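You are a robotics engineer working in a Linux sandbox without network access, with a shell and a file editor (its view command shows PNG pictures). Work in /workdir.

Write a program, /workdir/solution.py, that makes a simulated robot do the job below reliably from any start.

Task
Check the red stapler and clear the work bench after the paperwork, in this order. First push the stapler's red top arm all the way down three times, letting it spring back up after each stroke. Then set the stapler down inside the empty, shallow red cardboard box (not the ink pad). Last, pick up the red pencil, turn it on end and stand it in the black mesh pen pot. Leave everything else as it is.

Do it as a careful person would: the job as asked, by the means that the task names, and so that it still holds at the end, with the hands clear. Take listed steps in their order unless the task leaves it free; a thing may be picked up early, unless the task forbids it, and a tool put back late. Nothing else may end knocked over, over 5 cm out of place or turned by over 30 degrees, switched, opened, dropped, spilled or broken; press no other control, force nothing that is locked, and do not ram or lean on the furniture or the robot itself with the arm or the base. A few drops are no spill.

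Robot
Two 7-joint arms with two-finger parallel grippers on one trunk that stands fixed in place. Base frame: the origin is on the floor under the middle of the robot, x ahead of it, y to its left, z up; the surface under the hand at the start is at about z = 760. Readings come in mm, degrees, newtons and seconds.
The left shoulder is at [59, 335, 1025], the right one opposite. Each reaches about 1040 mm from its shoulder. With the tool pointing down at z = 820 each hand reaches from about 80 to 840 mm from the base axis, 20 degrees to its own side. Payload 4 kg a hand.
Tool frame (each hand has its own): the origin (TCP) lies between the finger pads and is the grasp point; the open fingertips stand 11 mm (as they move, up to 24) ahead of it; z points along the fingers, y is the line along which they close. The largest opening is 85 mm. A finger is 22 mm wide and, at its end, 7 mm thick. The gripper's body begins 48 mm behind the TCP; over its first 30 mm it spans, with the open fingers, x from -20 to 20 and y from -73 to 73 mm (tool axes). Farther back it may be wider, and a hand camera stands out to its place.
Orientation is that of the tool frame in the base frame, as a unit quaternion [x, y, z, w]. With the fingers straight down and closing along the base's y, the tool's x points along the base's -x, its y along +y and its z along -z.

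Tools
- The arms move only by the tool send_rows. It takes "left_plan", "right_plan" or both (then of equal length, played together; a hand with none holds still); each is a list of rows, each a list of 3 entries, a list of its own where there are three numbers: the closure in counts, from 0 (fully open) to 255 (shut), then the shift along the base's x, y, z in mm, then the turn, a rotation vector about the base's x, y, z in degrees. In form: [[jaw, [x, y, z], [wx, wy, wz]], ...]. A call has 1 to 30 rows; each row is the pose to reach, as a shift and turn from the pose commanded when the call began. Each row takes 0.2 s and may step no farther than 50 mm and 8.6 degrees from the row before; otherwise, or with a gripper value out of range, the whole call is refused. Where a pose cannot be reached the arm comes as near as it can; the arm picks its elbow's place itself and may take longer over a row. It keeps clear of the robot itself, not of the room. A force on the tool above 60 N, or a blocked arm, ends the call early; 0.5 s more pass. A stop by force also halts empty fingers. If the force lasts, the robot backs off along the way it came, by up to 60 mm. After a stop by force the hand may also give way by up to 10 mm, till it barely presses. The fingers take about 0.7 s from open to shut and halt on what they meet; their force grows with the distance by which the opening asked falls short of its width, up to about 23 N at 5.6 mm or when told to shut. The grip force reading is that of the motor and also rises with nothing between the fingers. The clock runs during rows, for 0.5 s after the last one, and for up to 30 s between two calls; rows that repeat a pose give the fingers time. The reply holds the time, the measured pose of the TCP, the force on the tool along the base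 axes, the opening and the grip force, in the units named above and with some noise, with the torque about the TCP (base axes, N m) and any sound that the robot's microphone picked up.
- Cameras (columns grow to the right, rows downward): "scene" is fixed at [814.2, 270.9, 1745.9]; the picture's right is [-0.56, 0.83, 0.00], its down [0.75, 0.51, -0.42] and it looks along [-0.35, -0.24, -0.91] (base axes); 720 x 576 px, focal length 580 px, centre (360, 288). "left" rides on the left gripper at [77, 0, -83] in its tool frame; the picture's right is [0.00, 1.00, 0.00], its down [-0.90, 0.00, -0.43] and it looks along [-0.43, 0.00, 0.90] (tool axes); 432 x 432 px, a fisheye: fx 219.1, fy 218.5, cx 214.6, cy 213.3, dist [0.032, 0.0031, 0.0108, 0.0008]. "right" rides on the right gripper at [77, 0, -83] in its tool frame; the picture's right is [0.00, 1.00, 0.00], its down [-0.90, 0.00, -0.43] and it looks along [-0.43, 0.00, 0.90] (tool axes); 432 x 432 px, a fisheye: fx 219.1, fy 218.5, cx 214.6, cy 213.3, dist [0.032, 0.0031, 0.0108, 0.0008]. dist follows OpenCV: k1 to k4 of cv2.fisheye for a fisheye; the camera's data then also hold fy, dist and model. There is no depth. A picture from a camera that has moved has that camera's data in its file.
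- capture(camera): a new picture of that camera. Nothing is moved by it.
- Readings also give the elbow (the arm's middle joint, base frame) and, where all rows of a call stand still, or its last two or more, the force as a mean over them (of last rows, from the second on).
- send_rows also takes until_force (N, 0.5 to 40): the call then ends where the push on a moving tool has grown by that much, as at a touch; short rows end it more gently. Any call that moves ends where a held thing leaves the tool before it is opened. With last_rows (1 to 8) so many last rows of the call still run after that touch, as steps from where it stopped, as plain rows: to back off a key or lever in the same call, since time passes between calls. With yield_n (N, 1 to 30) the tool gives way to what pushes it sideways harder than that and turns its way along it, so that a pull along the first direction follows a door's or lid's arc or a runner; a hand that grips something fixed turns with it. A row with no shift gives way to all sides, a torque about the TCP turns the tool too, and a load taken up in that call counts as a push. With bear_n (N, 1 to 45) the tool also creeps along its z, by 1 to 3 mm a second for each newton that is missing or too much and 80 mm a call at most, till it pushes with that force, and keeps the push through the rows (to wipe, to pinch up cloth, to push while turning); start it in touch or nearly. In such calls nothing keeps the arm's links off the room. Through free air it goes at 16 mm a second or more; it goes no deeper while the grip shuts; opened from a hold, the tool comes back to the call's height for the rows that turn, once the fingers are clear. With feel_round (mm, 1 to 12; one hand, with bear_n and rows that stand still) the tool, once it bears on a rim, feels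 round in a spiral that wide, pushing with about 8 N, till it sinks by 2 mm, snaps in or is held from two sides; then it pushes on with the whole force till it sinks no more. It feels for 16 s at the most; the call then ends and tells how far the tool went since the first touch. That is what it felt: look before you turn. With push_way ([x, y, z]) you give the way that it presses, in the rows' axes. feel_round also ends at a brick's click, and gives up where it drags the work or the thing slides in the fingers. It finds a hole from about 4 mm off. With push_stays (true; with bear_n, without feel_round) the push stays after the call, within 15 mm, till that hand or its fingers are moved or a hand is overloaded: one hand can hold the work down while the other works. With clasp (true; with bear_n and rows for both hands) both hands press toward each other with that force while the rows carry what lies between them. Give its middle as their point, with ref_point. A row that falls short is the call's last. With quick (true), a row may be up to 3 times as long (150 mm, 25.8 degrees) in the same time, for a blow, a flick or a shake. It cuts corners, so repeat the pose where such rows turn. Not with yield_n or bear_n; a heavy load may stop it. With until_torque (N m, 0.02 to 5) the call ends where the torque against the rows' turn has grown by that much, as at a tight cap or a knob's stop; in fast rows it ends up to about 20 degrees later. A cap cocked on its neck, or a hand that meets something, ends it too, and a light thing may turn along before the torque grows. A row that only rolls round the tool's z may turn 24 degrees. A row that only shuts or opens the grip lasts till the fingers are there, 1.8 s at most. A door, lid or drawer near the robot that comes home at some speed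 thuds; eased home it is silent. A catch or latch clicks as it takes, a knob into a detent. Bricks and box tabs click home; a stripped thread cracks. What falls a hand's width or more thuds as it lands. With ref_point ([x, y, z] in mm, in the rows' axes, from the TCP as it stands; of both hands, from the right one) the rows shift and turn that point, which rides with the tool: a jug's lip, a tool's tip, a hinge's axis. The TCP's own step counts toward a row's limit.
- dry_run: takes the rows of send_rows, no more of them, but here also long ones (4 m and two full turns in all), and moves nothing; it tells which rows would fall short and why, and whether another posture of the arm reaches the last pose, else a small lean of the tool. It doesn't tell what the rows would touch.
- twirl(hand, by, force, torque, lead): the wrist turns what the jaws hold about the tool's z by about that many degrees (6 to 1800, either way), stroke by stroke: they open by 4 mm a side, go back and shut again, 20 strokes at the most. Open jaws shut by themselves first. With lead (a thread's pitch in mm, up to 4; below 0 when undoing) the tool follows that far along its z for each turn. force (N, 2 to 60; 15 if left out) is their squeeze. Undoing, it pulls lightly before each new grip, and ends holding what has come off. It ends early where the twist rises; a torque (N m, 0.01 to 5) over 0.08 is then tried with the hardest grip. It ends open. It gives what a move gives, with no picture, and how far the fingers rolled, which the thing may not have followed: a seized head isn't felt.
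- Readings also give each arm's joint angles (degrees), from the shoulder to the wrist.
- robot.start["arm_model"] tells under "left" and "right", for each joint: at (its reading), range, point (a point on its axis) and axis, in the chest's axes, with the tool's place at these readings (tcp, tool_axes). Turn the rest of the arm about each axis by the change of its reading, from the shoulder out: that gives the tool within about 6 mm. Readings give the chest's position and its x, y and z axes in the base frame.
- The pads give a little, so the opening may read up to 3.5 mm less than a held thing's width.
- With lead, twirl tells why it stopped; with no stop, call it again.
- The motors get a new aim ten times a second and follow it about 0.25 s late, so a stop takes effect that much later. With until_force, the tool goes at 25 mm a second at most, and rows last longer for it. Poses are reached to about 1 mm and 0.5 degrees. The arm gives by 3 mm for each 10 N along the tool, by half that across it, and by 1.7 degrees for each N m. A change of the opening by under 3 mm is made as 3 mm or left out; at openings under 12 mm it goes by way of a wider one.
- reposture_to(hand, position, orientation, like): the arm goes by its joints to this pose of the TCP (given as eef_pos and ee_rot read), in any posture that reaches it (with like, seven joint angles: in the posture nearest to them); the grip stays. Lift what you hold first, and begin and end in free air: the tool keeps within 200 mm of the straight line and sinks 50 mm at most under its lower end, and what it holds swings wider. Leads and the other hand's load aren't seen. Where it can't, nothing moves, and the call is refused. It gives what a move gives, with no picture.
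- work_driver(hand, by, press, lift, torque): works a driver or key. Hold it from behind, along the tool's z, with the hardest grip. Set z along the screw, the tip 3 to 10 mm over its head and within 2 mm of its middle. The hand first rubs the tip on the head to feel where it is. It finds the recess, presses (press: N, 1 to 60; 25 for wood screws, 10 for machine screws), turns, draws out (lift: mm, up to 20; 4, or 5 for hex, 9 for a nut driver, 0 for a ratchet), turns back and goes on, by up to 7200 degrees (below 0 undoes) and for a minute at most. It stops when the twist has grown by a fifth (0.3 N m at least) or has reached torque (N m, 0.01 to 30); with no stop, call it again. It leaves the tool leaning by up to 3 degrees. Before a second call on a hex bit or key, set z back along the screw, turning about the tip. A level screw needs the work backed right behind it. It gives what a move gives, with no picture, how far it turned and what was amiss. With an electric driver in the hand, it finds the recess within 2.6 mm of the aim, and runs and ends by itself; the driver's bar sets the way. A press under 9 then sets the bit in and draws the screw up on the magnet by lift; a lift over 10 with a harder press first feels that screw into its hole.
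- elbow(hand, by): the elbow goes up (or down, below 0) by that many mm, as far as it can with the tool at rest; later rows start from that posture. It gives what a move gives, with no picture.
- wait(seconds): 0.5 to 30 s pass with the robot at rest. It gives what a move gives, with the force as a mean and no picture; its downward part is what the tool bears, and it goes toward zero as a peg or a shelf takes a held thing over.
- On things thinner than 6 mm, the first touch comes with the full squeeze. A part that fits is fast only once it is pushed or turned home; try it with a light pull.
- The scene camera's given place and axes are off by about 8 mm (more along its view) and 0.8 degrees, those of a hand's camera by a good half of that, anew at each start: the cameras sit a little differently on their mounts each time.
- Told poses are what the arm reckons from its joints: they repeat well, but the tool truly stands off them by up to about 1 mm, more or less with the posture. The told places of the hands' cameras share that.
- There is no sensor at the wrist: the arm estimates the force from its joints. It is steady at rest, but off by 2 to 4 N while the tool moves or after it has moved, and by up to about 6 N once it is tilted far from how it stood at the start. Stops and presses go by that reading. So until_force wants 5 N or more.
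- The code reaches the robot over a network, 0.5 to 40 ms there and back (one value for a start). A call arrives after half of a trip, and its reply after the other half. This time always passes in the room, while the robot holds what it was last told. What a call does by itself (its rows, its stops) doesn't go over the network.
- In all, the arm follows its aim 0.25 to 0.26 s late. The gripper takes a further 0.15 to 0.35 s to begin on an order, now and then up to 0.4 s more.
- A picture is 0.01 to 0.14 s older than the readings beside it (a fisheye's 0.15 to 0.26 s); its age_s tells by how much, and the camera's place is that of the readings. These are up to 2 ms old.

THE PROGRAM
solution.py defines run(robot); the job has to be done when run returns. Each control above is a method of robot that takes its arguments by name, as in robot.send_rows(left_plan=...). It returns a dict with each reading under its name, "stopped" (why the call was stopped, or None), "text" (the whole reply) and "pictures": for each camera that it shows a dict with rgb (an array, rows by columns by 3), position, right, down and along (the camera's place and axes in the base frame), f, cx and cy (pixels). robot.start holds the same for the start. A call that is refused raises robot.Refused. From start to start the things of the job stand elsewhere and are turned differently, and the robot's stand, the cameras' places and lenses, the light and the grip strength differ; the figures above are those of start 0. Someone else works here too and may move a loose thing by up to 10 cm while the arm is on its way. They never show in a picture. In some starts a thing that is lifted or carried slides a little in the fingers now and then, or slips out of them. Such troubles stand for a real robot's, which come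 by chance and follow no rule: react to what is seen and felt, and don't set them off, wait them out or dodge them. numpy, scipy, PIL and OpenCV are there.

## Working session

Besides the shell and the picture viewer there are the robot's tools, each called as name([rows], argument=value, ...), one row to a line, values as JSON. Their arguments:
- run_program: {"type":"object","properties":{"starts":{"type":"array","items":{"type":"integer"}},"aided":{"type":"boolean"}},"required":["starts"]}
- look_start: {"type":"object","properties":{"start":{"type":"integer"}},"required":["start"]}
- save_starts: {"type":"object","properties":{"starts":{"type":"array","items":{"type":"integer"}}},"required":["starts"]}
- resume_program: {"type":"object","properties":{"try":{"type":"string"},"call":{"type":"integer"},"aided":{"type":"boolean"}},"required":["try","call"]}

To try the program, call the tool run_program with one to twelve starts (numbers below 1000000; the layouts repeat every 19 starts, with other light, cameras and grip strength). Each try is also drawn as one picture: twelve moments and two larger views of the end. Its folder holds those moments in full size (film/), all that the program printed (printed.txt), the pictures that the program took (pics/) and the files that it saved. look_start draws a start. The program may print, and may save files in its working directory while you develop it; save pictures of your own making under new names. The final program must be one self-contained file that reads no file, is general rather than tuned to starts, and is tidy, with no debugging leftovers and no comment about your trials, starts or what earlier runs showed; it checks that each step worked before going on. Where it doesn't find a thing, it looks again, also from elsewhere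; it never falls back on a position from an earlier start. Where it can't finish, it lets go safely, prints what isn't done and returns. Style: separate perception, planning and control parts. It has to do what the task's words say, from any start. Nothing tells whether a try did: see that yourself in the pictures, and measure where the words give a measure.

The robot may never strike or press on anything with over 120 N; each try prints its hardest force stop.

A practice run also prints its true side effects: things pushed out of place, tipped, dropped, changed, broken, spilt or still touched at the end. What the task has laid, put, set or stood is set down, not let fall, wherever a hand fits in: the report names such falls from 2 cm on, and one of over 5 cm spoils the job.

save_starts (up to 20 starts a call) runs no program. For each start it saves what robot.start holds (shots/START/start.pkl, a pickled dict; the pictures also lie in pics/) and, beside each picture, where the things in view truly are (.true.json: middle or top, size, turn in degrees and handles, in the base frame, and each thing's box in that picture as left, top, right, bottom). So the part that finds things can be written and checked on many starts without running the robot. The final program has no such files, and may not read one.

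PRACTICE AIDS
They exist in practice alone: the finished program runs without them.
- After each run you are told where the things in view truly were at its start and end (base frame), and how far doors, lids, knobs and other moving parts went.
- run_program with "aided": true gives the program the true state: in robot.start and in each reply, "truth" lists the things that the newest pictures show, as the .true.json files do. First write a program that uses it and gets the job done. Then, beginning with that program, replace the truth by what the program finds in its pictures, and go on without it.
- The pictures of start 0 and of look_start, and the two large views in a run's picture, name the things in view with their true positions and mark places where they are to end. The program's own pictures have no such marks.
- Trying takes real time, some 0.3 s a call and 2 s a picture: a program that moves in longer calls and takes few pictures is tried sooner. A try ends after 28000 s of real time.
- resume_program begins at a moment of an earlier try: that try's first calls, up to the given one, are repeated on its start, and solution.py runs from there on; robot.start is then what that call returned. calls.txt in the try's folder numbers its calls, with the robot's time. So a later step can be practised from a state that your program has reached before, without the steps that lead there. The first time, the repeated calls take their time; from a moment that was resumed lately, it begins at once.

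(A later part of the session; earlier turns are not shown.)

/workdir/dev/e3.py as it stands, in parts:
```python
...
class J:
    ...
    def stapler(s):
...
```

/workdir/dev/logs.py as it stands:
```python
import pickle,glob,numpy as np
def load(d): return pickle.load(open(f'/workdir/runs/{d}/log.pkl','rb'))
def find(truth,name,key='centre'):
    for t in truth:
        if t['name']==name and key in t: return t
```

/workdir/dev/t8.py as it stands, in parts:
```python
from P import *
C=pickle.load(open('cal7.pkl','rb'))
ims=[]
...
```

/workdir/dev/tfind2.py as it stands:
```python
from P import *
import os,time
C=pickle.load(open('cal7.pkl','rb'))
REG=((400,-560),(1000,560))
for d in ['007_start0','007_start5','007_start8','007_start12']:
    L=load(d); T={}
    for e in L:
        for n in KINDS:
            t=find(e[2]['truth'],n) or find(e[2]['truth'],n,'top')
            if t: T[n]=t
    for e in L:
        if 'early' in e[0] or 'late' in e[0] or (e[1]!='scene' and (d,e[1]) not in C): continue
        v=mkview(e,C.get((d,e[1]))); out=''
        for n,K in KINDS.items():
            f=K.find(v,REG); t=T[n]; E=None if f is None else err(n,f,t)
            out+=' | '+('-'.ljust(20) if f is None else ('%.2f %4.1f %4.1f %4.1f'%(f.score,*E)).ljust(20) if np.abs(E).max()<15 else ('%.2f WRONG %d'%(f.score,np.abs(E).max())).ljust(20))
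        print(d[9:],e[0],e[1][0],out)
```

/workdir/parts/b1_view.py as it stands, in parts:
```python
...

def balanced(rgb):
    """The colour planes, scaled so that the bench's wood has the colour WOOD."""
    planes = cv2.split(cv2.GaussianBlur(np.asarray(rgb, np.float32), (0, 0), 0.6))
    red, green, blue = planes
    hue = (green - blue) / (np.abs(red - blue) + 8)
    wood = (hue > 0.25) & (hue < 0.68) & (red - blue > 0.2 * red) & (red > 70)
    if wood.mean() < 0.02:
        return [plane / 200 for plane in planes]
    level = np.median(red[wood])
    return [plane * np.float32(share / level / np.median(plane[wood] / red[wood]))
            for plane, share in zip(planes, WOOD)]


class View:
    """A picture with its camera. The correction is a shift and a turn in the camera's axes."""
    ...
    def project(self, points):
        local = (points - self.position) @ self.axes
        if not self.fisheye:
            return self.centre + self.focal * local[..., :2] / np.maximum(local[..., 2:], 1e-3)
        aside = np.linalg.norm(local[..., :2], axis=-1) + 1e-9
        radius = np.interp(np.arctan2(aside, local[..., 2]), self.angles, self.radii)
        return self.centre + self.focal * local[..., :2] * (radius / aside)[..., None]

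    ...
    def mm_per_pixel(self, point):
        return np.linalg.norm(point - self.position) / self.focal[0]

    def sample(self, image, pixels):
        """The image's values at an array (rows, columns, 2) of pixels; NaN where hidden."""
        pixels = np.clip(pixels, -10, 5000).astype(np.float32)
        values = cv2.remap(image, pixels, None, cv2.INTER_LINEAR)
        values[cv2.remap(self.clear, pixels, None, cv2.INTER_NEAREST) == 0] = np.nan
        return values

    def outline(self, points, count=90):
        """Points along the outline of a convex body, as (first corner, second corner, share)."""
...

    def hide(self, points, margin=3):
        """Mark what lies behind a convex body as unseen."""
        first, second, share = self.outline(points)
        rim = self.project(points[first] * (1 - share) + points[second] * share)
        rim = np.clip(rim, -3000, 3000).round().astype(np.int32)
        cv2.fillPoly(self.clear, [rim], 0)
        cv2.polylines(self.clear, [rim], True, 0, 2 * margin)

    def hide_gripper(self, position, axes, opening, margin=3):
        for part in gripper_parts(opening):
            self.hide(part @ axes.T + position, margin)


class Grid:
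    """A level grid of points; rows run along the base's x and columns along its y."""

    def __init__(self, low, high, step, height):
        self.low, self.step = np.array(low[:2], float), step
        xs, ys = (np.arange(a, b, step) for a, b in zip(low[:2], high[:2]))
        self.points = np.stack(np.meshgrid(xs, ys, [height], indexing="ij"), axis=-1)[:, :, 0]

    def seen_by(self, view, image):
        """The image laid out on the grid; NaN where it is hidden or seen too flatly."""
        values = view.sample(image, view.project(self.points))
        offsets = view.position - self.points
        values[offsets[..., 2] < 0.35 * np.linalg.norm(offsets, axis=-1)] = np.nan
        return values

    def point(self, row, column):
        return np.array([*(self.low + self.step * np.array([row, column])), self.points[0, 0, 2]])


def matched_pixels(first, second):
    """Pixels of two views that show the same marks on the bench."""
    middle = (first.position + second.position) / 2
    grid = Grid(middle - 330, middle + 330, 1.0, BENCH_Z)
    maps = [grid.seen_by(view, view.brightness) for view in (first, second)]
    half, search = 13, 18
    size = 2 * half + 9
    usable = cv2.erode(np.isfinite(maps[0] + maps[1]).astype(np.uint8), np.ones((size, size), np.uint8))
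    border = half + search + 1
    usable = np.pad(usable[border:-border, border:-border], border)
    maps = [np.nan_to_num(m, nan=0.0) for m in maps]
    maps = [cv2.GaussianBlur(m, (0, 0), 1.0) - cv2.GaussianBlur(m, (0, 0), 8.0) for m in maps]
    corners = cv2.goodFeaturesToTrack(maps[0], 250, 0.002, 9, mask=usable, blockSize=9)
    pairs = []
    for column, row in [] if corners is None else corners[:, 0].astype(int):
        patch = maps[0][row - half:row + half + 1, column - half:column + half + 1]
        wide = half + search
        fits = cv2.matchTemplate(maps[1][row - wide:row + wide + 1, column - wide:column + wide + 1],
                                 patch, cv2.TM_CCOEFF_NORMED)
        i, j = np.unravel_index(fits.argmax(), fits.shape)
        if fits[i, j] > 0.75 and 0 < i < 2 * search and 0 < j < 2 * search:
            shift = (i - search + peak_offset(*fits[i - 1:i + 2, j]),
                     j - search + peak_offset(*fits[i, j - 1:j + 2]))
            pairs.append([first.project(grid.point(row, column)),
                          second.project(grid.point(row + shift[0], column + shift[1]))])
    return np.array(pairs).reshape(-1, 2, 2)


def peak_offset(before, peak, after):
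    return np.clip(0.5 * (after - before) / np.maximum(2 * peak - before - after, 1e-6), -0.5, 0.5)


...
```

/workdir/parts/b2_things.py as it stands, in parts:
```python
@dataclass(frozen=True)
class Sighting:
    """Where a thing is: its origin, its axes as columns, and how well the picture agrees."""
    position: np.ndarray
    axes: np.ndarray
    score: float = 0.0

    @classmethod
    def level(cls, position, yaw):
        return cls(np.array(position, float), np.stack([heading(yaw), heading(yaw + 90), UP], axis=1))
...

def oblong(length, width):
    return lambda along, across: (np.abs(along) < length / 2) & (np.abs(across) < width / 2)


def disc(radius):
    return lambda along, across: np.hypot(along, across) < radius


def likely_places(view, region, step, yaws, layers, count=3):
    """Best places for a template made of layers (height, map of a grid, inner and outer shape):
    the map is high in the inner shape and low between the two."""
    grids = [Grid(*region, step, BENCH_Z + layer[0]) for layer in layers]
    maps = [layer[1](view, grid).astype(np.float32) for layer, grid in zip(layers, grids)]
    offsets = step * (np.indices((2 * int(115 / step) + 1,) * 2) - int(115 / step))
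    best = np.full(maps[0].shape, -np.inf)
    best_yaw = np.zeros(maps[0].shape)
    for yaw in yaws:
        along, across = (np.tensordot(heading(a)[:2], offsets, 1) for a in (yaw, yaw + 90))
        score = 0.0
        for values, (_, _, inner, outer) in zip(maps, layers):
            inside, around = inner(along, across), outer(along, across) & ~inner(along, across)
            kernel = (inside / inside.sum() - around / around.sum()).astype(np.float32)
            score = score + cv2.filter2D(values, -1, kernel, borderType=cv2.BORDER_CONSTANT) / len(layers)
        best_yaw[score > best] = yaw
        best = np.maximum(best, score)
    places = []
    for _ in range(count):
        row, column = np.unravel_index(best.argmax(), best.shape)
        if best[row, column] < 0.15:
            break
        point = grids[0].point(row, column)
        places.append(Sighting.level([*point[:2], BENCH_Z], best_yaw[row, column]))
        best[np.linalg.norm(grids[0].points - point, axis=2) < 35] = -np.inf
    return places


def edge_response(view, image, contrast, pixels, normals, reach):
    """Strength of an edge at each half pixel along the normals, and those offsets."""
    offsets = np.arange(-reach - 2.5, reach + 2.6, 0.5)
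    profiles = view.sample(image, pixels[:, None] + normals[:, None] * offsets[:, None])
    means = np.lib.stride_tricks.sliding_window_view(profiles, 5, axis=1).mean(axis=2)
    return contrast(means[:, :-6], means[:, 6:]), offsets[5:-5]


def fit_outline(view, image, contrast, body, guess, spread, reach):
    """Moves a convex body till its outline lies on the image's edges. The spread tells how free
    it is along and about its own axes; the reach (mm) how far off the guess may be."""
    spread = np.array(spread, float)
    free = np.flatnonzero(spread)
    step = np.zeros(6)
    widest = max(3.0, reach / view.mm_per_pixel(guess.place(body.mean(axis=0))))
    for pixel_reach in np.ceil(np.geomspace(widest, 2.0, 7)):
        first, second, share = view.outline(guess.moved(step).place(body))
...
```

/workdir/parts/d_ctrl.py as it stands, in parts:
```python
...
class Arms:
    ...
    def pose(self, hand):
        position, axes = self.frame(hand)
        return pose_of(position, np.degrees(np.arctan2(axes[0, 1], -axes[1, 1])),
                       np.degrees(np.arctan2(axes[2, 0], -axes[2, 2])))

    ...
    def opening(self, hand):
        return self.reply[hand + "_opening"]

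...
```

View /workdir/dev/m.png

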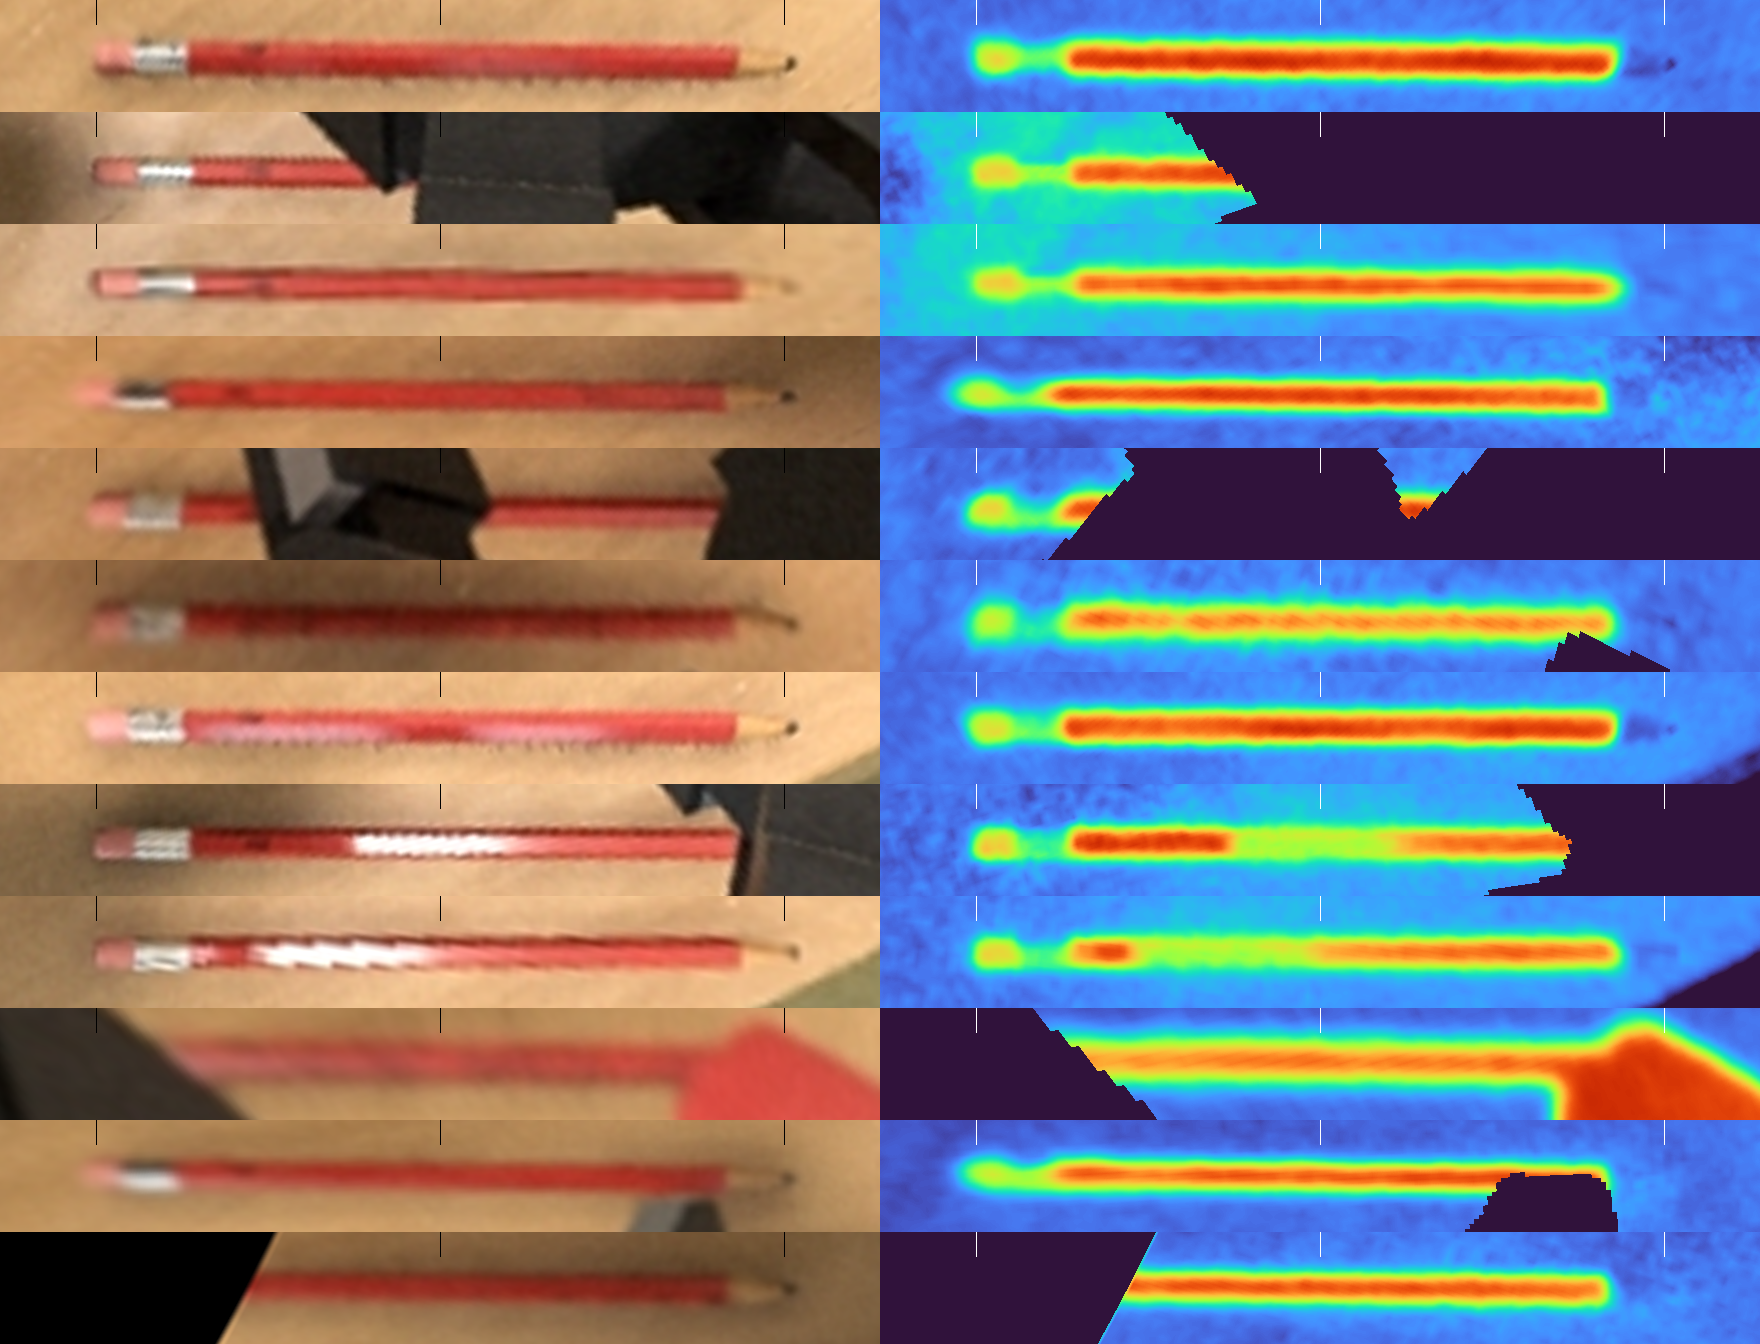

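```bash
cd /workdir && rm parts/*.py.bak 2>/dev/null; cp -r parts dev/parts_old && cat > parts/a_geo.py <<'EOF'
"""Test the stapler with three strokes, set it in the card box, stand the pencil in the pen pot.

The file has five parts: geometry, perception (pictures to places), planning (places to
routes), control (routes to motion) and the job, which joins them and checks every step.
Lengths are in mm, angles in degrees, forces in newtons, places in the robot's base frame.
"""
import itertools
from dataclasses import dataclass, replace

import cv2
import numpy as np
from scipy import optimize
from scipy.spatial.transform import Rotation

# ======================================================================================
# Geometry
# ======================================================================================

BENCH_Z = 760.0
WORK_AREA = ((400.0, -560.0), (1000.0, 560.0))
UP = np.array([0.0, 0.0, 1.0])
HANDS = ("left", "right")
SIDE = {"left": 1.0, "right": -1.0}
CAMERA_IN_TOOL = np.array([77.0, 0.0, -83.0])


def other_hand(hand):
    return HANDS[1 - HANDS.index(hand)]


def heading(yaw):
    """Level unit vector(s) for an angle from the base's x."""
    a = np.radians(yaw)
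    return np.stack([np.cos(a), np.sin(a), np.zeros_like(a)], axis=-1)


def bearing(vector):
    return float(np.degrees(np.arctan2(vector[1], vector[0])))


def wrap(angle, period=360.0):
    return (angle + period / 2) % period - period / 2


def ramp(values, low, high):
    return np.clip((values - low) / (high - low), 0.0, 1.0)


def lattice(xs, ys, zs):
    return np.array(list(itertools.product(xs, ys, zs)), float)


def tool_axes(yaw, tilt):
    """Tool axes as columns. At tilt 0 the fingers point down and the camera's side faces
    yaw; a positive tilt swings the fingers towards that side. The jaws close level."""
    ahead = heading(yaw)
    c, s = np.cos(np.radians(tilt))[..., None], np.sin(np.radians(tilt))[..., None]
    x, z = c * ahead + s * UP, s * ahead - c * UP
    return np.stack([x, np.cross(z, x), z], axis=-1)


def tilt_for(upward):
    """The tilt at which a direction riding with the tool points up."""
    return float(np.degrees(np.arctan2(upward[0], -upward[2])))


def pose_of(position, yaw, tilt=0.0):
    """A hand's pose is the array [x, y, z, yaw, tilt]."""
    return np.array([*position, yaw, tilt], float)


def pose_with(point, in_tool, yaw, tilt=0.0):
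    """The pose that puts a point riding with the tool at a point of the base frame."""
    return pose_of(point - tool_axes(yaw, tilt) @ in_tool, yaw, tilt)


def raised(pose, by):
    return pose + np.array([0.0, 0.0, by, 0.0, 0.0])


def pose_gap(first, second):
    """Level distance and angle between two poses."""
    way = second - first
    return float(np.hypot(*way[:2])), float(np.hypot(wrap(way[3]), way[4]))


def row_count(way, step, turn):
    return int(max(1, np.ceil(np.linalg.norm(way[:3]) / step), np.ceil(np.hypot(*way[3:]) / turn)))


@dataclass(frozen=True)
class Frame:
    """An origin with axes as columns. For a thing seen, the score tells how well the picture agrees."""
    position: np.ndarray
    axes: np.ndarray
    score: float = 0.0

    @classmethod
    def level(cls, position, yaw):
        return cls(np.array(position, float), np.stack([heading(yaw), heading(yaw + 90), UP], axis=1))

    @classmethod
    def of_pose(cls, pose):
        return cls(pose[:3], tool_axes(pose[3], pose[4]))

    @property
    def yaw(self):
        return bearing(self.axes[:, 0])

    def place(self, points):
        return points @ self.axes.T + self.position

    def local(self, points):
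        return (points - self.position) @ self.axes

    def holding(self, other):
        """The other frame as it is seen from this one."""
        return replace(other, position=self.local(other.position), axes=self.axes.T @ other.axes)

    def carrying(self, held):
        """The inverse of holding."""
        return replace(held, position=self.place(held.position), axes=self.axes @ held.axes)

    def moved(self, step):
        """Shifted along and turned about its own axes."""
        step = np.array(step, float)
        turn = Rotation.from_rotvec(step[3:], degrees=True).as_matrix()
        return replace(self, position=self.place(step[:3]), axes=self.axes @ turn)

    def distance(self, other):
        return float(np.linalg.norm((self.position - other.position)[:2]))

    def near(self, other, distance, angle=180.0):
        return self.distance(other) <= distance and abs(wrap(self.yaw - other.yaw)) <= angle


# Outline of a hand in its tool frame, without the fingers.
HAND_OUTLINE = np.vstack([
    lattice((-20, 20), (-73, -36, 0, 36, 73), (-48, -78)),     # palm and knuckles
    lattice((-38, 38), (-38, 0, 38), (-85, -130)),             # body
    lattice((-66,), (-18, 18), (-85, -135)),                   # block opposite the camera
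    lattice((60, 95), (-20, 20), (-80, -110)),                 # camera
    lattice((92,), (-50, 0, 50), (-145, -180)),                # housing above the camera
    lattice((-48, 48), (-48, 48), (-200, -260, -330)),         # wrist
])
FINGER_OUTLINE = lattice((-11, 11), (-45, 0, 45), (18,))


def finger_reach(opening):
    """How far the fingertips stand ahead of the TCP."""
    return 24.0 - 13.0 * (opening / 85.0) ** 2.3


def gripper_parts(opening):
    """Convex pieces of a gripper in its tool frame."""
    tip, gap = finger_reach(opening), opening / 2
    parts = [np.vstack([lattice((-20, 20), (-36, 36), (-50,)), lattice((-38, 38), (-40, 40), (-85,))])]
    for side in (-1, 1):
        pad = lattice((-11, 11), (gap, gap + 9), (tip - 2, tip - 40))
        inner = np.vstack([lattice((-19, 19), (gap + 2, gap + 22), (tip - 40,)),
                           lattice((-19, 19), (7, 22), (-80,))])
        outer = np.vstack([lattice((-14, 14), (gap + 8, gap + 28), (tip - 42,)),
                           lattice((-14, 14), (30, 72), (-62, -90))])
        parts += [part * [1, side, 1] for part in (pad, inner, outer)]
    return parts
EOF
python - <<'EOF'
s=open('/workdir/parts/b1_view.py').read()
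s='''

# ======================================================================================
# Perception
# ======================================================================================

WOOD = (1.0, 0.77, 0.55)


'''+s[s.index('def balanced'):]
a=s.index('    def hide(self'); b=s.index('class Grid')
s=s[:a]+'''    def hide(self, points, margin=3):
        """Mark what lies behind a convex body as unseen."""
        if ((points - self.position) @ self.axes[:, 2]).max() < 0:
            return
        first, second, share = self.outline(points)
        rim = self.project(points[first] * (1 - share) + points[second] * share)
        rim = np.clip(rim, -3000, 3000).round().astype(np.int32)
        cv2.fillPoly(self.clear, [rim], 0)
        cv2.polylines(self.clear, [rim], True, 0, 2 * margin)


'''+s[b:]
s=s.replace('half, search = 13, 18','half, search = 13, 22')
open('/workdir/parts/b1_view.py','w').write(s)

s=open('/workdir/parts/b2_things.py').read()
s='\n\n'+s[s.index('def oblong'):s.index('def fit_outline')].replace('Sighting','Frame')
s+='''def fit_outline(view, image, contrast, body, guess, spread, reach, least):
    """Moves a convex body till its outline lies on the image's edges. The spread tells how free
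    it is along and about its own axes, the reach how far off the guess may be. The score is
    that of the worse of its two level directions, and drops if less than the least share is seen."""
    spread = np.array(spread, float)
    free = np.flatnonzero(spread)
    step = np.zeros(6)
    scale = view.mm_per_pixel(guess.place(body.mean(axis=0)))
    for pixel_reach in np.ceil(np.geomspace(max(3.0, reach / scale), 3.0, 7)):
        frame = guess.moved(step)
        first, second, share = view.outline(frame.place(body))
        rim = body[first] * (1 - share) + body[second] * share
        pixels = view.project(frame.place(rim))
        tangents = view.project(frame.place(rim + 0.01 * (body[second] - body[first]))) - pixels
        normals = tangents[:, ::-1] * [1, -1] / (np.linalg.norm(tangents, axis=1, keepdims=True) + 1e-9)
        normals *= np.sign(((pixels - pixels.mean(axis=0)) * normals).sum())
        misses, trust, seen = nearest_edges(view, image, contrast, pixels, normals, pixel_reach)
        slopes = np.stack([((view.project(guess.moved(step + nudge).place(rim)) - pixels) * normals).sum(axis=1)
                           for nudge in 0.1 * np.eye(6)[free]], axis=1) / 0.1
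        change = np.zeros(len(free))
        for tolerance in (pixel_reach, pixel_reach / 2, pixel_reach / 3):
            weights = trust / (1 + ((misses - slopes @ change) / tolerance) ** 2)
            change = np.linalg.solve((slopes.T * weights) @ slopes + np.diag(spread[free] ** -2.0),
                                     slopes.T @ (weights * misses) - step[free] / spread[free] ** 2)
        step[free] += change
    agreement = trust * np.exp(-0.5 * ((misses - slopes @ change) / (1.0 + 0.4 / scale)) ** 2)
    facing = slopes[:, :2] ** 2 / ((slopes[:, :2] ** 2).sum(axis=1, keepdims=True) + 1e-9)
    scores = agreement @ facing / np.maximum(seen @ facing, least * facing.sum(axis=0) + 1e-9)
    return replace(guess.moved(step), score=float(scores.min()))


def best_of(frames):
    return max(frames, key=lambda frame: frame.score, default=None)


class Stapler:
    """Origin under its middle, x towards its nose. It is seen by its red top arm."""

    NAME = "stapler"
    SURE = 0.6
    # Cross-sections of the arm: place along it, half width, lower and upper edge.
    SECTIONS = np.array([
        (-72.1, 10.8, 25, 41.6), (-68.3, 16.7, 28, 43.7), (-50, 17.7, 31, 47.8), (-21, 18.1, 37, 54.6),
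        (16, 18.6, 40, 59.8), (44, 17.5, 45, 59.1), (60.3, 16, 46, 58.3), (65, 12, 45.5, 57.6),
        (67, 5, 45, 56.2)])
    PROFILE = np.array([(1.0, 0.0), (0.99, 0.54), (0.92, 0.75), (0.5, 1.0)])    # shares of width, height
    ARM = np.array([(along, side * half * wide, low + (high - low) * tall)
                    for (along, half, low, high), (wide, tall), side
                    in itertools.product(SECTIONS, PROFILE, (-1, 1))])
    BASE = lattice((-75, -25, 25, 75), (-19, 19), (0, 12))
    BODY = np.vstack([ARM, BASE])
    STANDING, ASKEW, HELD = (30, 30, 0, 0, 0, 20), (20, 20, 6, 4, 8, 15), (15, 1.5, 5, 0.5, 5, 1.5)

    @staticmethod
    def contrast(inside, outside):
        return np.abs(inside - outside) / 0.18 * ramp(inside, -0.1, 0.1) * (1 - ramp(inside, 0.58, 0.68))

    @classmethod
    def fit(cls, view, guess, least=0.3, spread=STANDING):
        return fit_outline(view, view.crimson, cls.contrast, cls.ARM, guess, spread, 10.0, least)

    @classmethod
    def fit_held(cls, view, guess):
        """In the fingers it may have slid along itself or swung about the pads."""
        fitted = cls.fit(view, guess, spread=cls.HELD)
        if fitted.score > 0.8:
            return fitted
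        return best_of([fitted] + [cls.fit(view, guess.moved((slide, 0, 0, 0, swing, 0)), spread=cls.HELD)
                                   for slide in (-14, 0, 14) for swing in (-10, 0, 10)])

    @classmethod
    def find(cls, view, region, least=0.85):
        def colours(grid):
            scarlet = ramp(view.crimson, 0.0, 0.25) - ramp(view.crimson, 0.55, 0.68)
            return np.nan_to_num(grid.seen_by(view, scarlet), nan=0.3)

        places = likely_places(region, 3.0, np.arange(0, 180, 7.5),
                               [(45, colours, oblong(138, 32), oblong(180, 75))])
        places = [place.moved((0, 0, 0, 0, 0, turn)) for place in places for turn in (0, 180)]
        standing = best_of(cls.fit(view, place, least) for place in places)
        if standing is None or standing.score > 0.8:
            return standing
        propped = best_of(cls.fit(view, place.moved((0, 0, lift, 0, pitch, 0)), least, cls.ASKEW)
                          for place in places[:2] for lift, pitch in ((4, 0), (15, -10), (15, 10), (26, 0)))
        return propped if propped.score > standing.score + 0.15 else standing


class Box:
    """Origin under its middle, x along its length."""

    NAME = "box"
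    SURE = 0.55
    LENGTH, WIDTH, HEIGHT, WALL, FLOOR = 170.0, 112.0, 26.0, 3.0, 4.0
    BODY = lattice((-LENGTH / 2, LENGTH / 2), (-WIDTH / 2, WIDTH / 2), (0, HEIGHT))

    @staticmethod
    def contrast(inside, outside):
        return (inside - outside) / 0.5 * ramp(inside, 0.2, 0.45)

    @classmethod
    def fit(cls, view, guess, least=0.2):
        return fit_outline(view, view.crimson, cls.contrast, cls.BODY, guess, (30, 30, 1, 0, 0, 20), 16.0, least)

    @classmethod
    def find(cls, view, region, least=0.7):
        def colours(grid):
            return np.nan_to_num(grid.seen_by(view, ramp(view.crimson, 0.1, 0.6)), nan=0.4)

        places = likely_places(region, 4.0, np.arange(0, 180, 7.5),
                               [(16, colours, oblong(cls.LENGTH, cls.WIDTH), oblong(200, 150))])
        return best_of(cls.fit(view, place.moved((0, 0, 0, 0, 0, turn)), least)
                       for place in places for turn in (0, 90))

    @classmethod
    def contains(cls, box, stapler):
        inside = np.array([cls.LENGTH, cls.WIDTH]) / 2 - cls.WALL
        return bool((np.abs(box.local(stapler.place(Stapler.BASE))[:, :2]) < inside + 2.5).all())


class Pot:
    """Origin under its middle."""

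    NAME = "pen pot"
    SURE = 0.55
    RADIUS, HEIGHT, FLOOR, PENS_HEIGHT = 40.0, 98.0, 4.0, 132.0
    BODY = (RADIUS * heading(np.arange(0, 360, 7.5))[:, None] + np.outer((0, HEIGHT), UP)).reshape(-1, 3)

    @staticmethod
    def contrast(inside, outside):
        return (outside - inside) / 0.35

    @classmethod
    def fit(cls, view, guess, least=0.6):
        return fit_outline(view, view.brightness, cls.contrast, cls.BODY, guess, (20, 20, 0, 0, 0, 0), 8.0, least)

    @classmethod
    def find(cls, view, region, least=0.85):
        def blacks(grid):
            return np.nan_to_num(grid.seen_by(view, view.blackness), nan=0.3)

        layers = [(cls.FLOOR, blacks, disc(cls.RADIUS), disc(60)), (cls.HEIGHT, blacks, disc(cls.RADIUS), disc(50))]
        return best_of(cls.fit(view, place, least) for place in likely_places(region, 2.5, [0], layers, count=5))

    @classmethod
    def pens_bearing(cls, view, pot):
        """Which way its pens lean: seen from above, they cover the wood that shows through the mesh."""
        bearings = np.arange(0, 360, 5.0)
        ring = pot.position + cls.HEIGHT * UP + np.arange(30, 36)[:, None, None] * heading(bearings)
        black = np.nan_to_num(view.sample(view.blackness, view.project(ring)), nan=0.5).mean(axis=0)
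        nearness = np.exp(-0.5 * (wrap(bearings[:, None] - bearings) / 20) ** 2)
        return float(bearings[(nearness @ black).argmax()])


class Pencil:
    """Origin in the middle of its coloured part, x towards its bare point."""

    NAME = "pencil"
    SURE = 0.65
    HALF, POINT, RADIUS = 80, 14.0, 4.0

    @classmethod
    def fit(cls, view, guess, least=0.35, reach=10.0, slide=25):
        """Looks for its ridge in the guess's x-y plane, so far across and along from the guess."""
        span = 2 * cls.HALF + 1
        for reach, grain in ((reach, 1.0), (2.0, 0.25)):
            along = np.arange(-cls.HALF - slide, cls.HALF + slide + 1)
            across = np.arange(-2 * reach - 8, 2 * reach + 8.01, grain)
            points = lattice(along, across, (0,)).reshape(len(along), len(across), 3)
            strip = view.sample(view.crimson, view.project(guess.place(points)))
            side = int(7 / grain)
            core = strip[:, side:-side]
            ridge = core - np.fmax(strip[:, :-2 * side], strip[:, 2 * side:])
            ends = np.array(list(itertools.product(np.arange(-reach, reach + 0.01, grain), repeat=2)))
            lines = ends.mean(axis=1)[:, None] + np.diff(ends) * along / span
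            columns = np.clip(np.round((lines - across[side]) / grain).astype(int), 0, ridge.shape[1] - 1)
            heights = ridge[np.arange(len(along)), columns]
            evidence = np.nan_to_num(np.clip(heights, 0, 0.3) + 0.2 * np.clip(heights, 0, 1) - 0.17)
            sums = np.cumsum(np.pad(evidence, ((0, 0), (1, 0))), axis=1)
            sums = sums[:, span:] - sums[:, :-span] - 0.02 * np.abs(np.arange(-slide, slide + 1))
            line, first = np.unravel_index(sums.argmax(), sums.shape)
            turn = np.degrees(np.arctan(np.diff(ends[line])[0] / span))
            guess = guess.moved((along[first + cls.HALF], lines[line, first + cls.HALF], 0, 0, 0, turn))
        rows = np.arange(first, first + span)
        heights, colours = heights[line, rows], core[rows, columns[line, rows]]
        if colours[12:22].mean() > colours[-22:-12].mean() + 0.1:      # the ferrule is at the far end
            guess = guess.moved((0, 0, 0, 0, 0, 180))
        marks = ramp(heights, 0.1, 0.3) * (0.6 + 0.4 * ramp(colours, 0.0, 0.2))
        return replace(guess, score=float(np.nansum(marks) / max(np.isfinite(marks).sum(), least * span)))

    @classmethod
    def find(cls, view, region, least=0.85):
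        def ridges(grid):
            return ramp(thin_parts(np.nan_to_num(grid.seen_by(view, view.crimson), nan=1.0), 9), 0.1, 0.5)

        places = likely_places(region, 2.0, np.arange(0, 180, 4),
                               [(cls.RADIUS, ridges, oblong(2 * cls.HALF, 7), oblong(2 * cls.HALF, 30))], count=4)
        return best_of(cls.fit(view, place.moved((0, 0, cls.RADIUS, 0, 0, 0)), least) for place in places)

    @classmethod
    def standing_in(cls, view, pot):
        """How well the view shows it leaning on the pot's rim with its foot on the pot's floor."""
        feet = lattice(np.arange(-33, 34, 6), np.arange(-33, 34, 6), (Pot.FLOOR,))
        feet = feet[np.hypot(feet[:, 0], feet[:, 1]) < 36][:, None]
        ways = 34 * heading(np.arange(0, 360, 5.0)) + Pot.HEIGHT * UP - feet
        ways /= np.linalg.norm(ways, axis=2, keepdims=True)
        points = pot.position + feet[:, :, None] + ways[:, :, None] * np.arange(70, 150, 4.0)[:, None]
        marks = ramp(thin_parts(view.crimson, 13), 0.1, 0.3) * ramp(view.crimson, 0.1, 0.3)
        marks = view.sample(marks, view.project(points.reshape(-1, *points.shape[2:])))
        return float(np.nan_to_num(marks).mean(axis=1).max())


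THINGS = (Stapler, Box, Pot, Pencil)


def bare_spots(views, spots, length, width):
    """Those of the spots (frames) round which the views show nothing but the bench's wood."""
    patch = lattice(np.linspace(-length / 2, length / 2, 17), np.linspace(-width / 2, width / 2, 9), (0,))
    points = np.array([spot.place(patch) for spot in spots])
    wood = np.zeros(points.shape[:2])
    for view in views:
        wood = np.fmax(wood, view.sample(view.woodiness, view.project(points)))
    return [spot for spot, share in zip(spots, wood.mean(axis=1)) if share > 0.98]


class Eyes:
    """Takes pictures and remembers where each thing was seen last."""

    def __init__(self, robot, arms):
        self.robot, self.arms = robot, arms
        self.corrections = {}
        self.things = {}
        self.overviews = []

    def view(self, camera):
        """A new picture, with the hands masked out."""
        picture = self.robot.capture(camera=camera)["pictures"][camera]
        view = View(picture, self.corrections.get(camera, np.zeros(6)))
        margin = 3 if camera in self.corrections else 14
        for hand in HANDS:
            parts = gripper_parts(self.arms.opening(hand)) + ([] if hand == camera else [HAND_OUTLINE])
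            for part in parts:
                view.hide(self.arms.frame(hand).place(part), margin)
        return view

    def keep(self, kind, frame):
        """Remember a sighting if it is a sure one."""
        if frame is None or frame.score < kind.SURE:
            return None
        self.things[kind] = frame
        return frame

    def scan(self, views, kinds=THINGS):
        """Search the whole bench for these things."""
        for kind in kinds:
            self.keep(kind, best_of(filter(None, (kind.find(view, WORK_AREA) for view in views))))

    def find_near(self, kind, view, **options):
        """Search round the place where a thing was seen last."""
        middle = self.things[kind].position[:2]
        return self.keep(kind, kind.find(view, (middle - 260, middle + 260), **options))

    def follow(self, kind, view):
        """Fit a thing that should still be about where it was, and may be partly hidden."""
        return self.keep(kind, kind.fit(view, self.things[kind]))
'''
s=s.replace('def likely_places(view, region, step','def likely_places(region, step').replace('layer[1](view, grid)','layer[1](grid)')
a=s.index('def edge_response'); b=s.index('def fit_outline')
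s=s[:a]+'''def thin_parts(image, size):
    """How far each pixel stands out from all that is wider than the size."""
    return cv2.morphologyEx(image, cv2.MORPH_TOPHAT, cv2.getStructuringElement(cv2.MORPH_ELLIPSE, (size, size)))


def nearest_edges(view, image, contrast, pixels, normals, reach):
    """For each pixel: the way to the best edge along its normal, how clear that edge is (0 to 1),
    and whether the pixel is in view."""
    offsets = np.arange(-reach - 2.5, reach + 2.6, 0.5)
    profiles = view.sample(image, pixels[:, None] + normals[:, None] * offsets[:, None])
    means = np.lib.stride_tricks.sliding_window_view(profiles, 5, axis=1).mean(axis=2)
    response, offsets = contrast(means[:, :-6], means[:, 6:]), offsets[5:-5]
    seen = np.isfinite(response[:, np.abs(offsets) <= 1]).all(axis=1)
    response = np.nan_to_num(response)
    peak = (response * (1 - 0.3 * np.abs(offsets) / reach))[:, 1:-1].argmax(axis=1) + 1
    before, strength, after = (response[np.arange(len(peak)), peak + k] for k in (-1, 0, 1))
    return offsets[peak] + 0.5 * peak_offset(before, strength, after), ramp(strength, 0.3, 1.0) * seen, seen


'''+s[b:]
open('/workdir/parts/b2_things.py','w').write(s)
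EOF
cat > dev/P.py <<'EOF'
import glob,pickle,sys
for f in sorted(glob.glob('/workdir/parts/[a-e]*.py')): exec(compile(open(f).read(),f,'exec'))
from logs import load,find
np.set_printoptions(precision=2,suppress=True,linewidth=200)
def tframe(L,h): return Frame(np.array(L[h+'_eef_pos']),Rotation.from_quat(L[h+'_ee_rot']).as_matrix())
def mkview(e,corr=None):
    tag,c,r,L=e[:4]
    if corr is None and len(e)>4: corr=e[4]
    v=View(r['pictures'][c],np.zeros(6) if corr is None else corr)
    for h in HANDS:
        for part in gripper_parts(L[h+'_opening'])+([] if h==c else [HAND_OUTLINE]): v.hide(tframe(L,h).place(part),3 if corr is not None else 14)
    return v
RUNS=['004_start0']+['005_start%d'%s for s in (1,2,3,4,7,9,10,13)]
KINDS={'stapler':Stapler,'red card box':Box,'pencil':Pencil,'pen pot':Pot}
def err(n,s,t):
    c=np.array(t.get('centre') or t['top']); y=t['yaw']+(180 if n=='stapler' else 90 if n=='red card box' else 0)
    d=(s.position-c+(6.5*heading(y) if n=='pencil' else 0))[:2]
    return np.array([d@heading(y)[:2],d@heading(y+90)[:2],0 if n=='pen pot' else wrap(s.yaw-y,180 if n=='red card box' else 360)])
EOF
cd dev && python tfind2.py | awk '{gsub(/  +/," "); print}' | cut -c1-120
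```

```text
0 c0 r | 0.58 -0.0 -2.3 0.0 | 0.14 WRONG 436 | 0.96 0.1 0.8 0.5 | 0.35 0.5 0.3 0.0 
0 c1 r | 0.43 WRONG 529 | 0.08 WRONG 474 | 0.88 1.1 0.6 0.3 | 0.56 0.8 -0.7 0.0 
0 c2 r | 0.43 WRONG 513 | 0.00 WRONG 794 | 0.42 -0.5 2.1 0.4 | 0.87 2.0 -1.4 0.0 
0 c3 r | 0.82 -1.9 -0.9 -0.0 | 0.13 WRONG 290 | 0.97 0.9 1.1 0.2 | 0.69 1.1 -1.0 0.0 
0 c4 r | 0.70 WRONG 176 | 0.40 1.0 0.5 -1.3 | 0.99 WRONG 24 | 0.31 WRONG 377 
0 c0 l | 0.04 WRONG 430 | 0.86 2.0 -0.1 -0.8 | 0.96 -3.1 0.7 0.1 | 0.39 0.5 2.7 0.0 
0 c1 l | 0.43 WRONG 517 | 0.50 -0.0 3.6 -0.6 | 0.96 -1.1 0.9 0.0 | 0.59 0.6 0.5 0.0 
0 c2 l | 0.36 WRONG 511 | 0.33 -1.2 3.2 -0.1 | 0.32 WRONG 309 | 0.81 0.2 0.1 0.0 
0 c3 l | 0.01 WRONG 534 | 0.72 0.0 3.2 -0.1 | 0.93 0.1 1.6 -0.1 | 0.73 0.5 0.5 0.0 
0 c4 l | 0.38 -2.0 -7.2 -3.2 | 0.57 2.3 2.4 -0.7 | 0.94 -0.7 0.9 -0.0 | 0.13 WRONG 448 
0 parked s | 0.88 WRONG 17 | 0.83 7.2 11.2 -0.6 | 0.96 13.6 -7.0 -0.0 | 0.90 -11.9 -4.1 0.0
5 c0 r | 0.50 WRONG 165 | 0.00 WRONG 794 | 0.96 -0.3 -0.3 0.2 | 0.15 WRONG 480 
5 c1 r | 0.91 -0.1 -0.5 -0.0 | 0.00 WRONG 455 | 0.89 0.7 -0.3 -0.5 | 0.58 0.1 1.9 0.0 
5 c2 r | 0.96 1.0 7.7 1.8 | 0.15 WRONG 149 | 0.88 -0.6 0.4 -0.3 | 0.91 0.5 1.7 0.0 
5 c3 r | 0.91 -0.4 5.9 0.1 | 0.40 WRONG 88 | 0.90 0.7 -0.3 0.1 | 0.77 0.3 2.4 0.0 
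5 c4 r | 0.62 0.0 -1.2 0.9 | 0.48 -2.6 1.7 -0.7 | 0.88 -0.6 0.5 -1.1 | 0.13 WRONG 375 
5 parked s | 0.97 -1.0 14.3 -0.0 | 0.53 WRONG 15 | 0.80 -13.1 5.0 0.0 | 0.86 14.2 -0.4 0.0 
8 c0 r | 0.90 0.8 -0.6 0.4 | 0.13 WRONG 387 | 0.87 -12.5 -1.1 0.9 | 0.15 WRONG 379 
8 c1 r | 0.88 0.4 -0.1 0.0 | 0.10 WRONG 319 | 0.95 -1.4 -0.2 0.3 | 0.48 -1.2 0.2 0.0 
8 c2 r | 0.29 WRONG 306 | 0.44 WRONG 89 | 0.96 -2.3 -0.4 -0.2 | 0.85 -0.4 -0.3 0.0 
8 c3 r | 0.84 -0.4 0.6 0.1 | 0.60 3.3 3.8 0.3 | 0.88 8.3 0.2 0.2 | 0.50 -1.1 -0.3 0.0 
8 c4 r | 0.87 0.2 0.4 -0.4 | 0.46 WRONG 89 | 0.48 -2.6 0.2 0.1 | 0.33 WRONG 376 
8 c0 l | 0.51 -2.8 4.3 -0.7 | 0.97 -0.0 -1.2 -0.5 | 0.43 WRONG 483 | 0.19 1.2 1.7 0.0 
8 c1 l | 0.43 WRONG 326 | 0.86 1.4 2.5 0.1 | - | 0.63 0.4 0.7 0.0 
8 c2 l | 0.82 WRONG 167 | 0.52 0.0 1.4 -0.3 | 0.81 -2.1 0.2 1.2 | 0.81 0.0 0.3 0.0 
8 c3 l | 0.54 -0.1 5.1 -0.1 | 0.88 0.7 1.7 -0.4 | 0.29 WRONG 93 | 0.84 0.2 0.9 0.0 
8 c4 l | 0.77 WRONG 176 | 0.84 1.9 0.7 -0.3 | - | 0.29 WRONG 377 
8 parked s | 0.92 -7.3 1.9 0.3 | 0.83 -3.9 -4.3 0.2 | 0.94 -8.4 -4.6 0.4 | 0.80 4.9 4.8 0.0 
12 c0 r | 0.54 WRONG 166 | 0.80 2.0 2.9 0.5 | 0.96 -0.8 0.9 0.9 | 0.14 WRONG 382 
12 c1 r | 0.43 WRONG 434 | 0.71 0.1 5.2 0.8 | 0.94 -0.8 0.9 1.1 | 0.64 -0.7 -3.6 0.0 
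12 c2 r | 0.42 WRONG 420 | 0.24 -6.3 5.7 -0.4 | 0.41 WRONG 176 | 0.61 0.3 -4.6 0.0 
12 c3 r | 0.68 1.1 -0.1 -0.3 | 0.59 0.4 6.0 0.7 | 0.95 -1.3 0.7 0.9 | 0.68 0.0 -4.3 0.0 
12 c4 r | 0.00 WRONG 225 | 0.79 0.7 6.2 0.6 | 0.95 -1.8 0.8 1.2 | 0.31 WRONG 377 
12 c0 l | 0.00 WRONG 572 | 0.98 -0.4 0.3 -0.3 | 0.50 WRONG 313 | 0.53 1.3 2.3 0.0 
12 c1 l | 0.42 WRONG 406 | 0.90 0.3 2.8 -0.3 | 0.35 WRONG 505 | 0.82 0.3 0.3 0.0 
12 c2 l | 0.48 WRONG 408 | 0.00 WRONG 25 | 0.93 -0.2 -0.6 0.5 | 0.84 0.2 -0.2 0.0 
12 c3 l | 0.15 WRONG 178 | 0.92 0.6 3.1 -0.4 | 0.92 -1.4 -1.1 0.8 | 0.85 -0.2 0.1 0.0 
12 c4 l | 0.00 WRONG 385 | 0.84 0.1 1.8 -0.1 | 0.93 WRONG 179 | 0.29 WRONG 379 
12 parked s | 0.95 WRONG 17 | 0.94 WRONG 17 | 0.93 WRONG 18 | 0.88 WRONG 17 
```

```bash
cd /workdir/dev && cat >> P.py <<'EOF'
def draw(v,items,half=110,size=440,centre=None):
    im=v.picture['rgb'].copy(); im[v.clear==0]=im[v.clear==0]*.7+[0,0,50]; k=size/(2*half); pts=[]
    for K,f in items:
        if f is None: continue
        if K is Pencil: pts.append(v.project(f.place(lattice(np.linspace(-80,80,17),(-7,7),(0,)))))
        else:
            W=f.place(K.ARM if K is Stapler else K.BODY); a,b,sh=v.outline(W,70); pts.append(v.project(W[a]*(1-sh)+W[b]*sh))
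    c=np.array(centre if centre is not None else np.clip(pts[0].mean(0),half,np.array(im.shape[1::-1])-half) if pts else (216,216),float)
    im=cv2.warpAffine(im,np.array([[k,0,size/2-k*c[0]],[0,k,size/2-k*c[1]]]),(size,size),flags=cv2.INTER_CUBIC)
    for P in pts:
        for q in P: cv2.circle(im,tuple(np.clip((q-c)*k+size/2,-99,2000).round().astype(int).tolist()),1,(0,255,0),-1)
    return im
def sheet(ims,n=4,out='/workdir/dev/m.png',labels=None):
    ims=[i.copy() for i in ims]
    for i,l in zip(ims,labels or []): cv2.putText(i,l,(4,16),0,.5,(255,255,0),1)
    while len(ims)%n: ims.append(ims[0]*0)
    cv2.imwrite(out,np.vstack([np.hstack(ims[i:i+n]) for i in range(0,len(ims),n)])[...,::-1])
EOF
cat > t9.py <<'EOF'
from P import *
C=pickle.load(open('cal7.pkl','rb')); ims=[]
for s,tag,h,K in[(0,'c4','right',Pencil),(8,'c0','right',Pencil),(8,'c3','right',Pencil),(0,'c1','right',Pot),(12,'c3','left',Box),(12,'c4','right',Box),(0,'c3','left',Box),(8,'c2','left',Stapler)]:
    d='007_start%d'%s; e=[e for e in load(d) if e[:2]==(tag,h)][0]; v=mkview(e,C[d,h]); f=K.find(v,WORK_AREA); ims.append(draw(v,[(K,f)],half=100))
sheet(ims)
EOF
python t9.py
```

```text
(no output)
```

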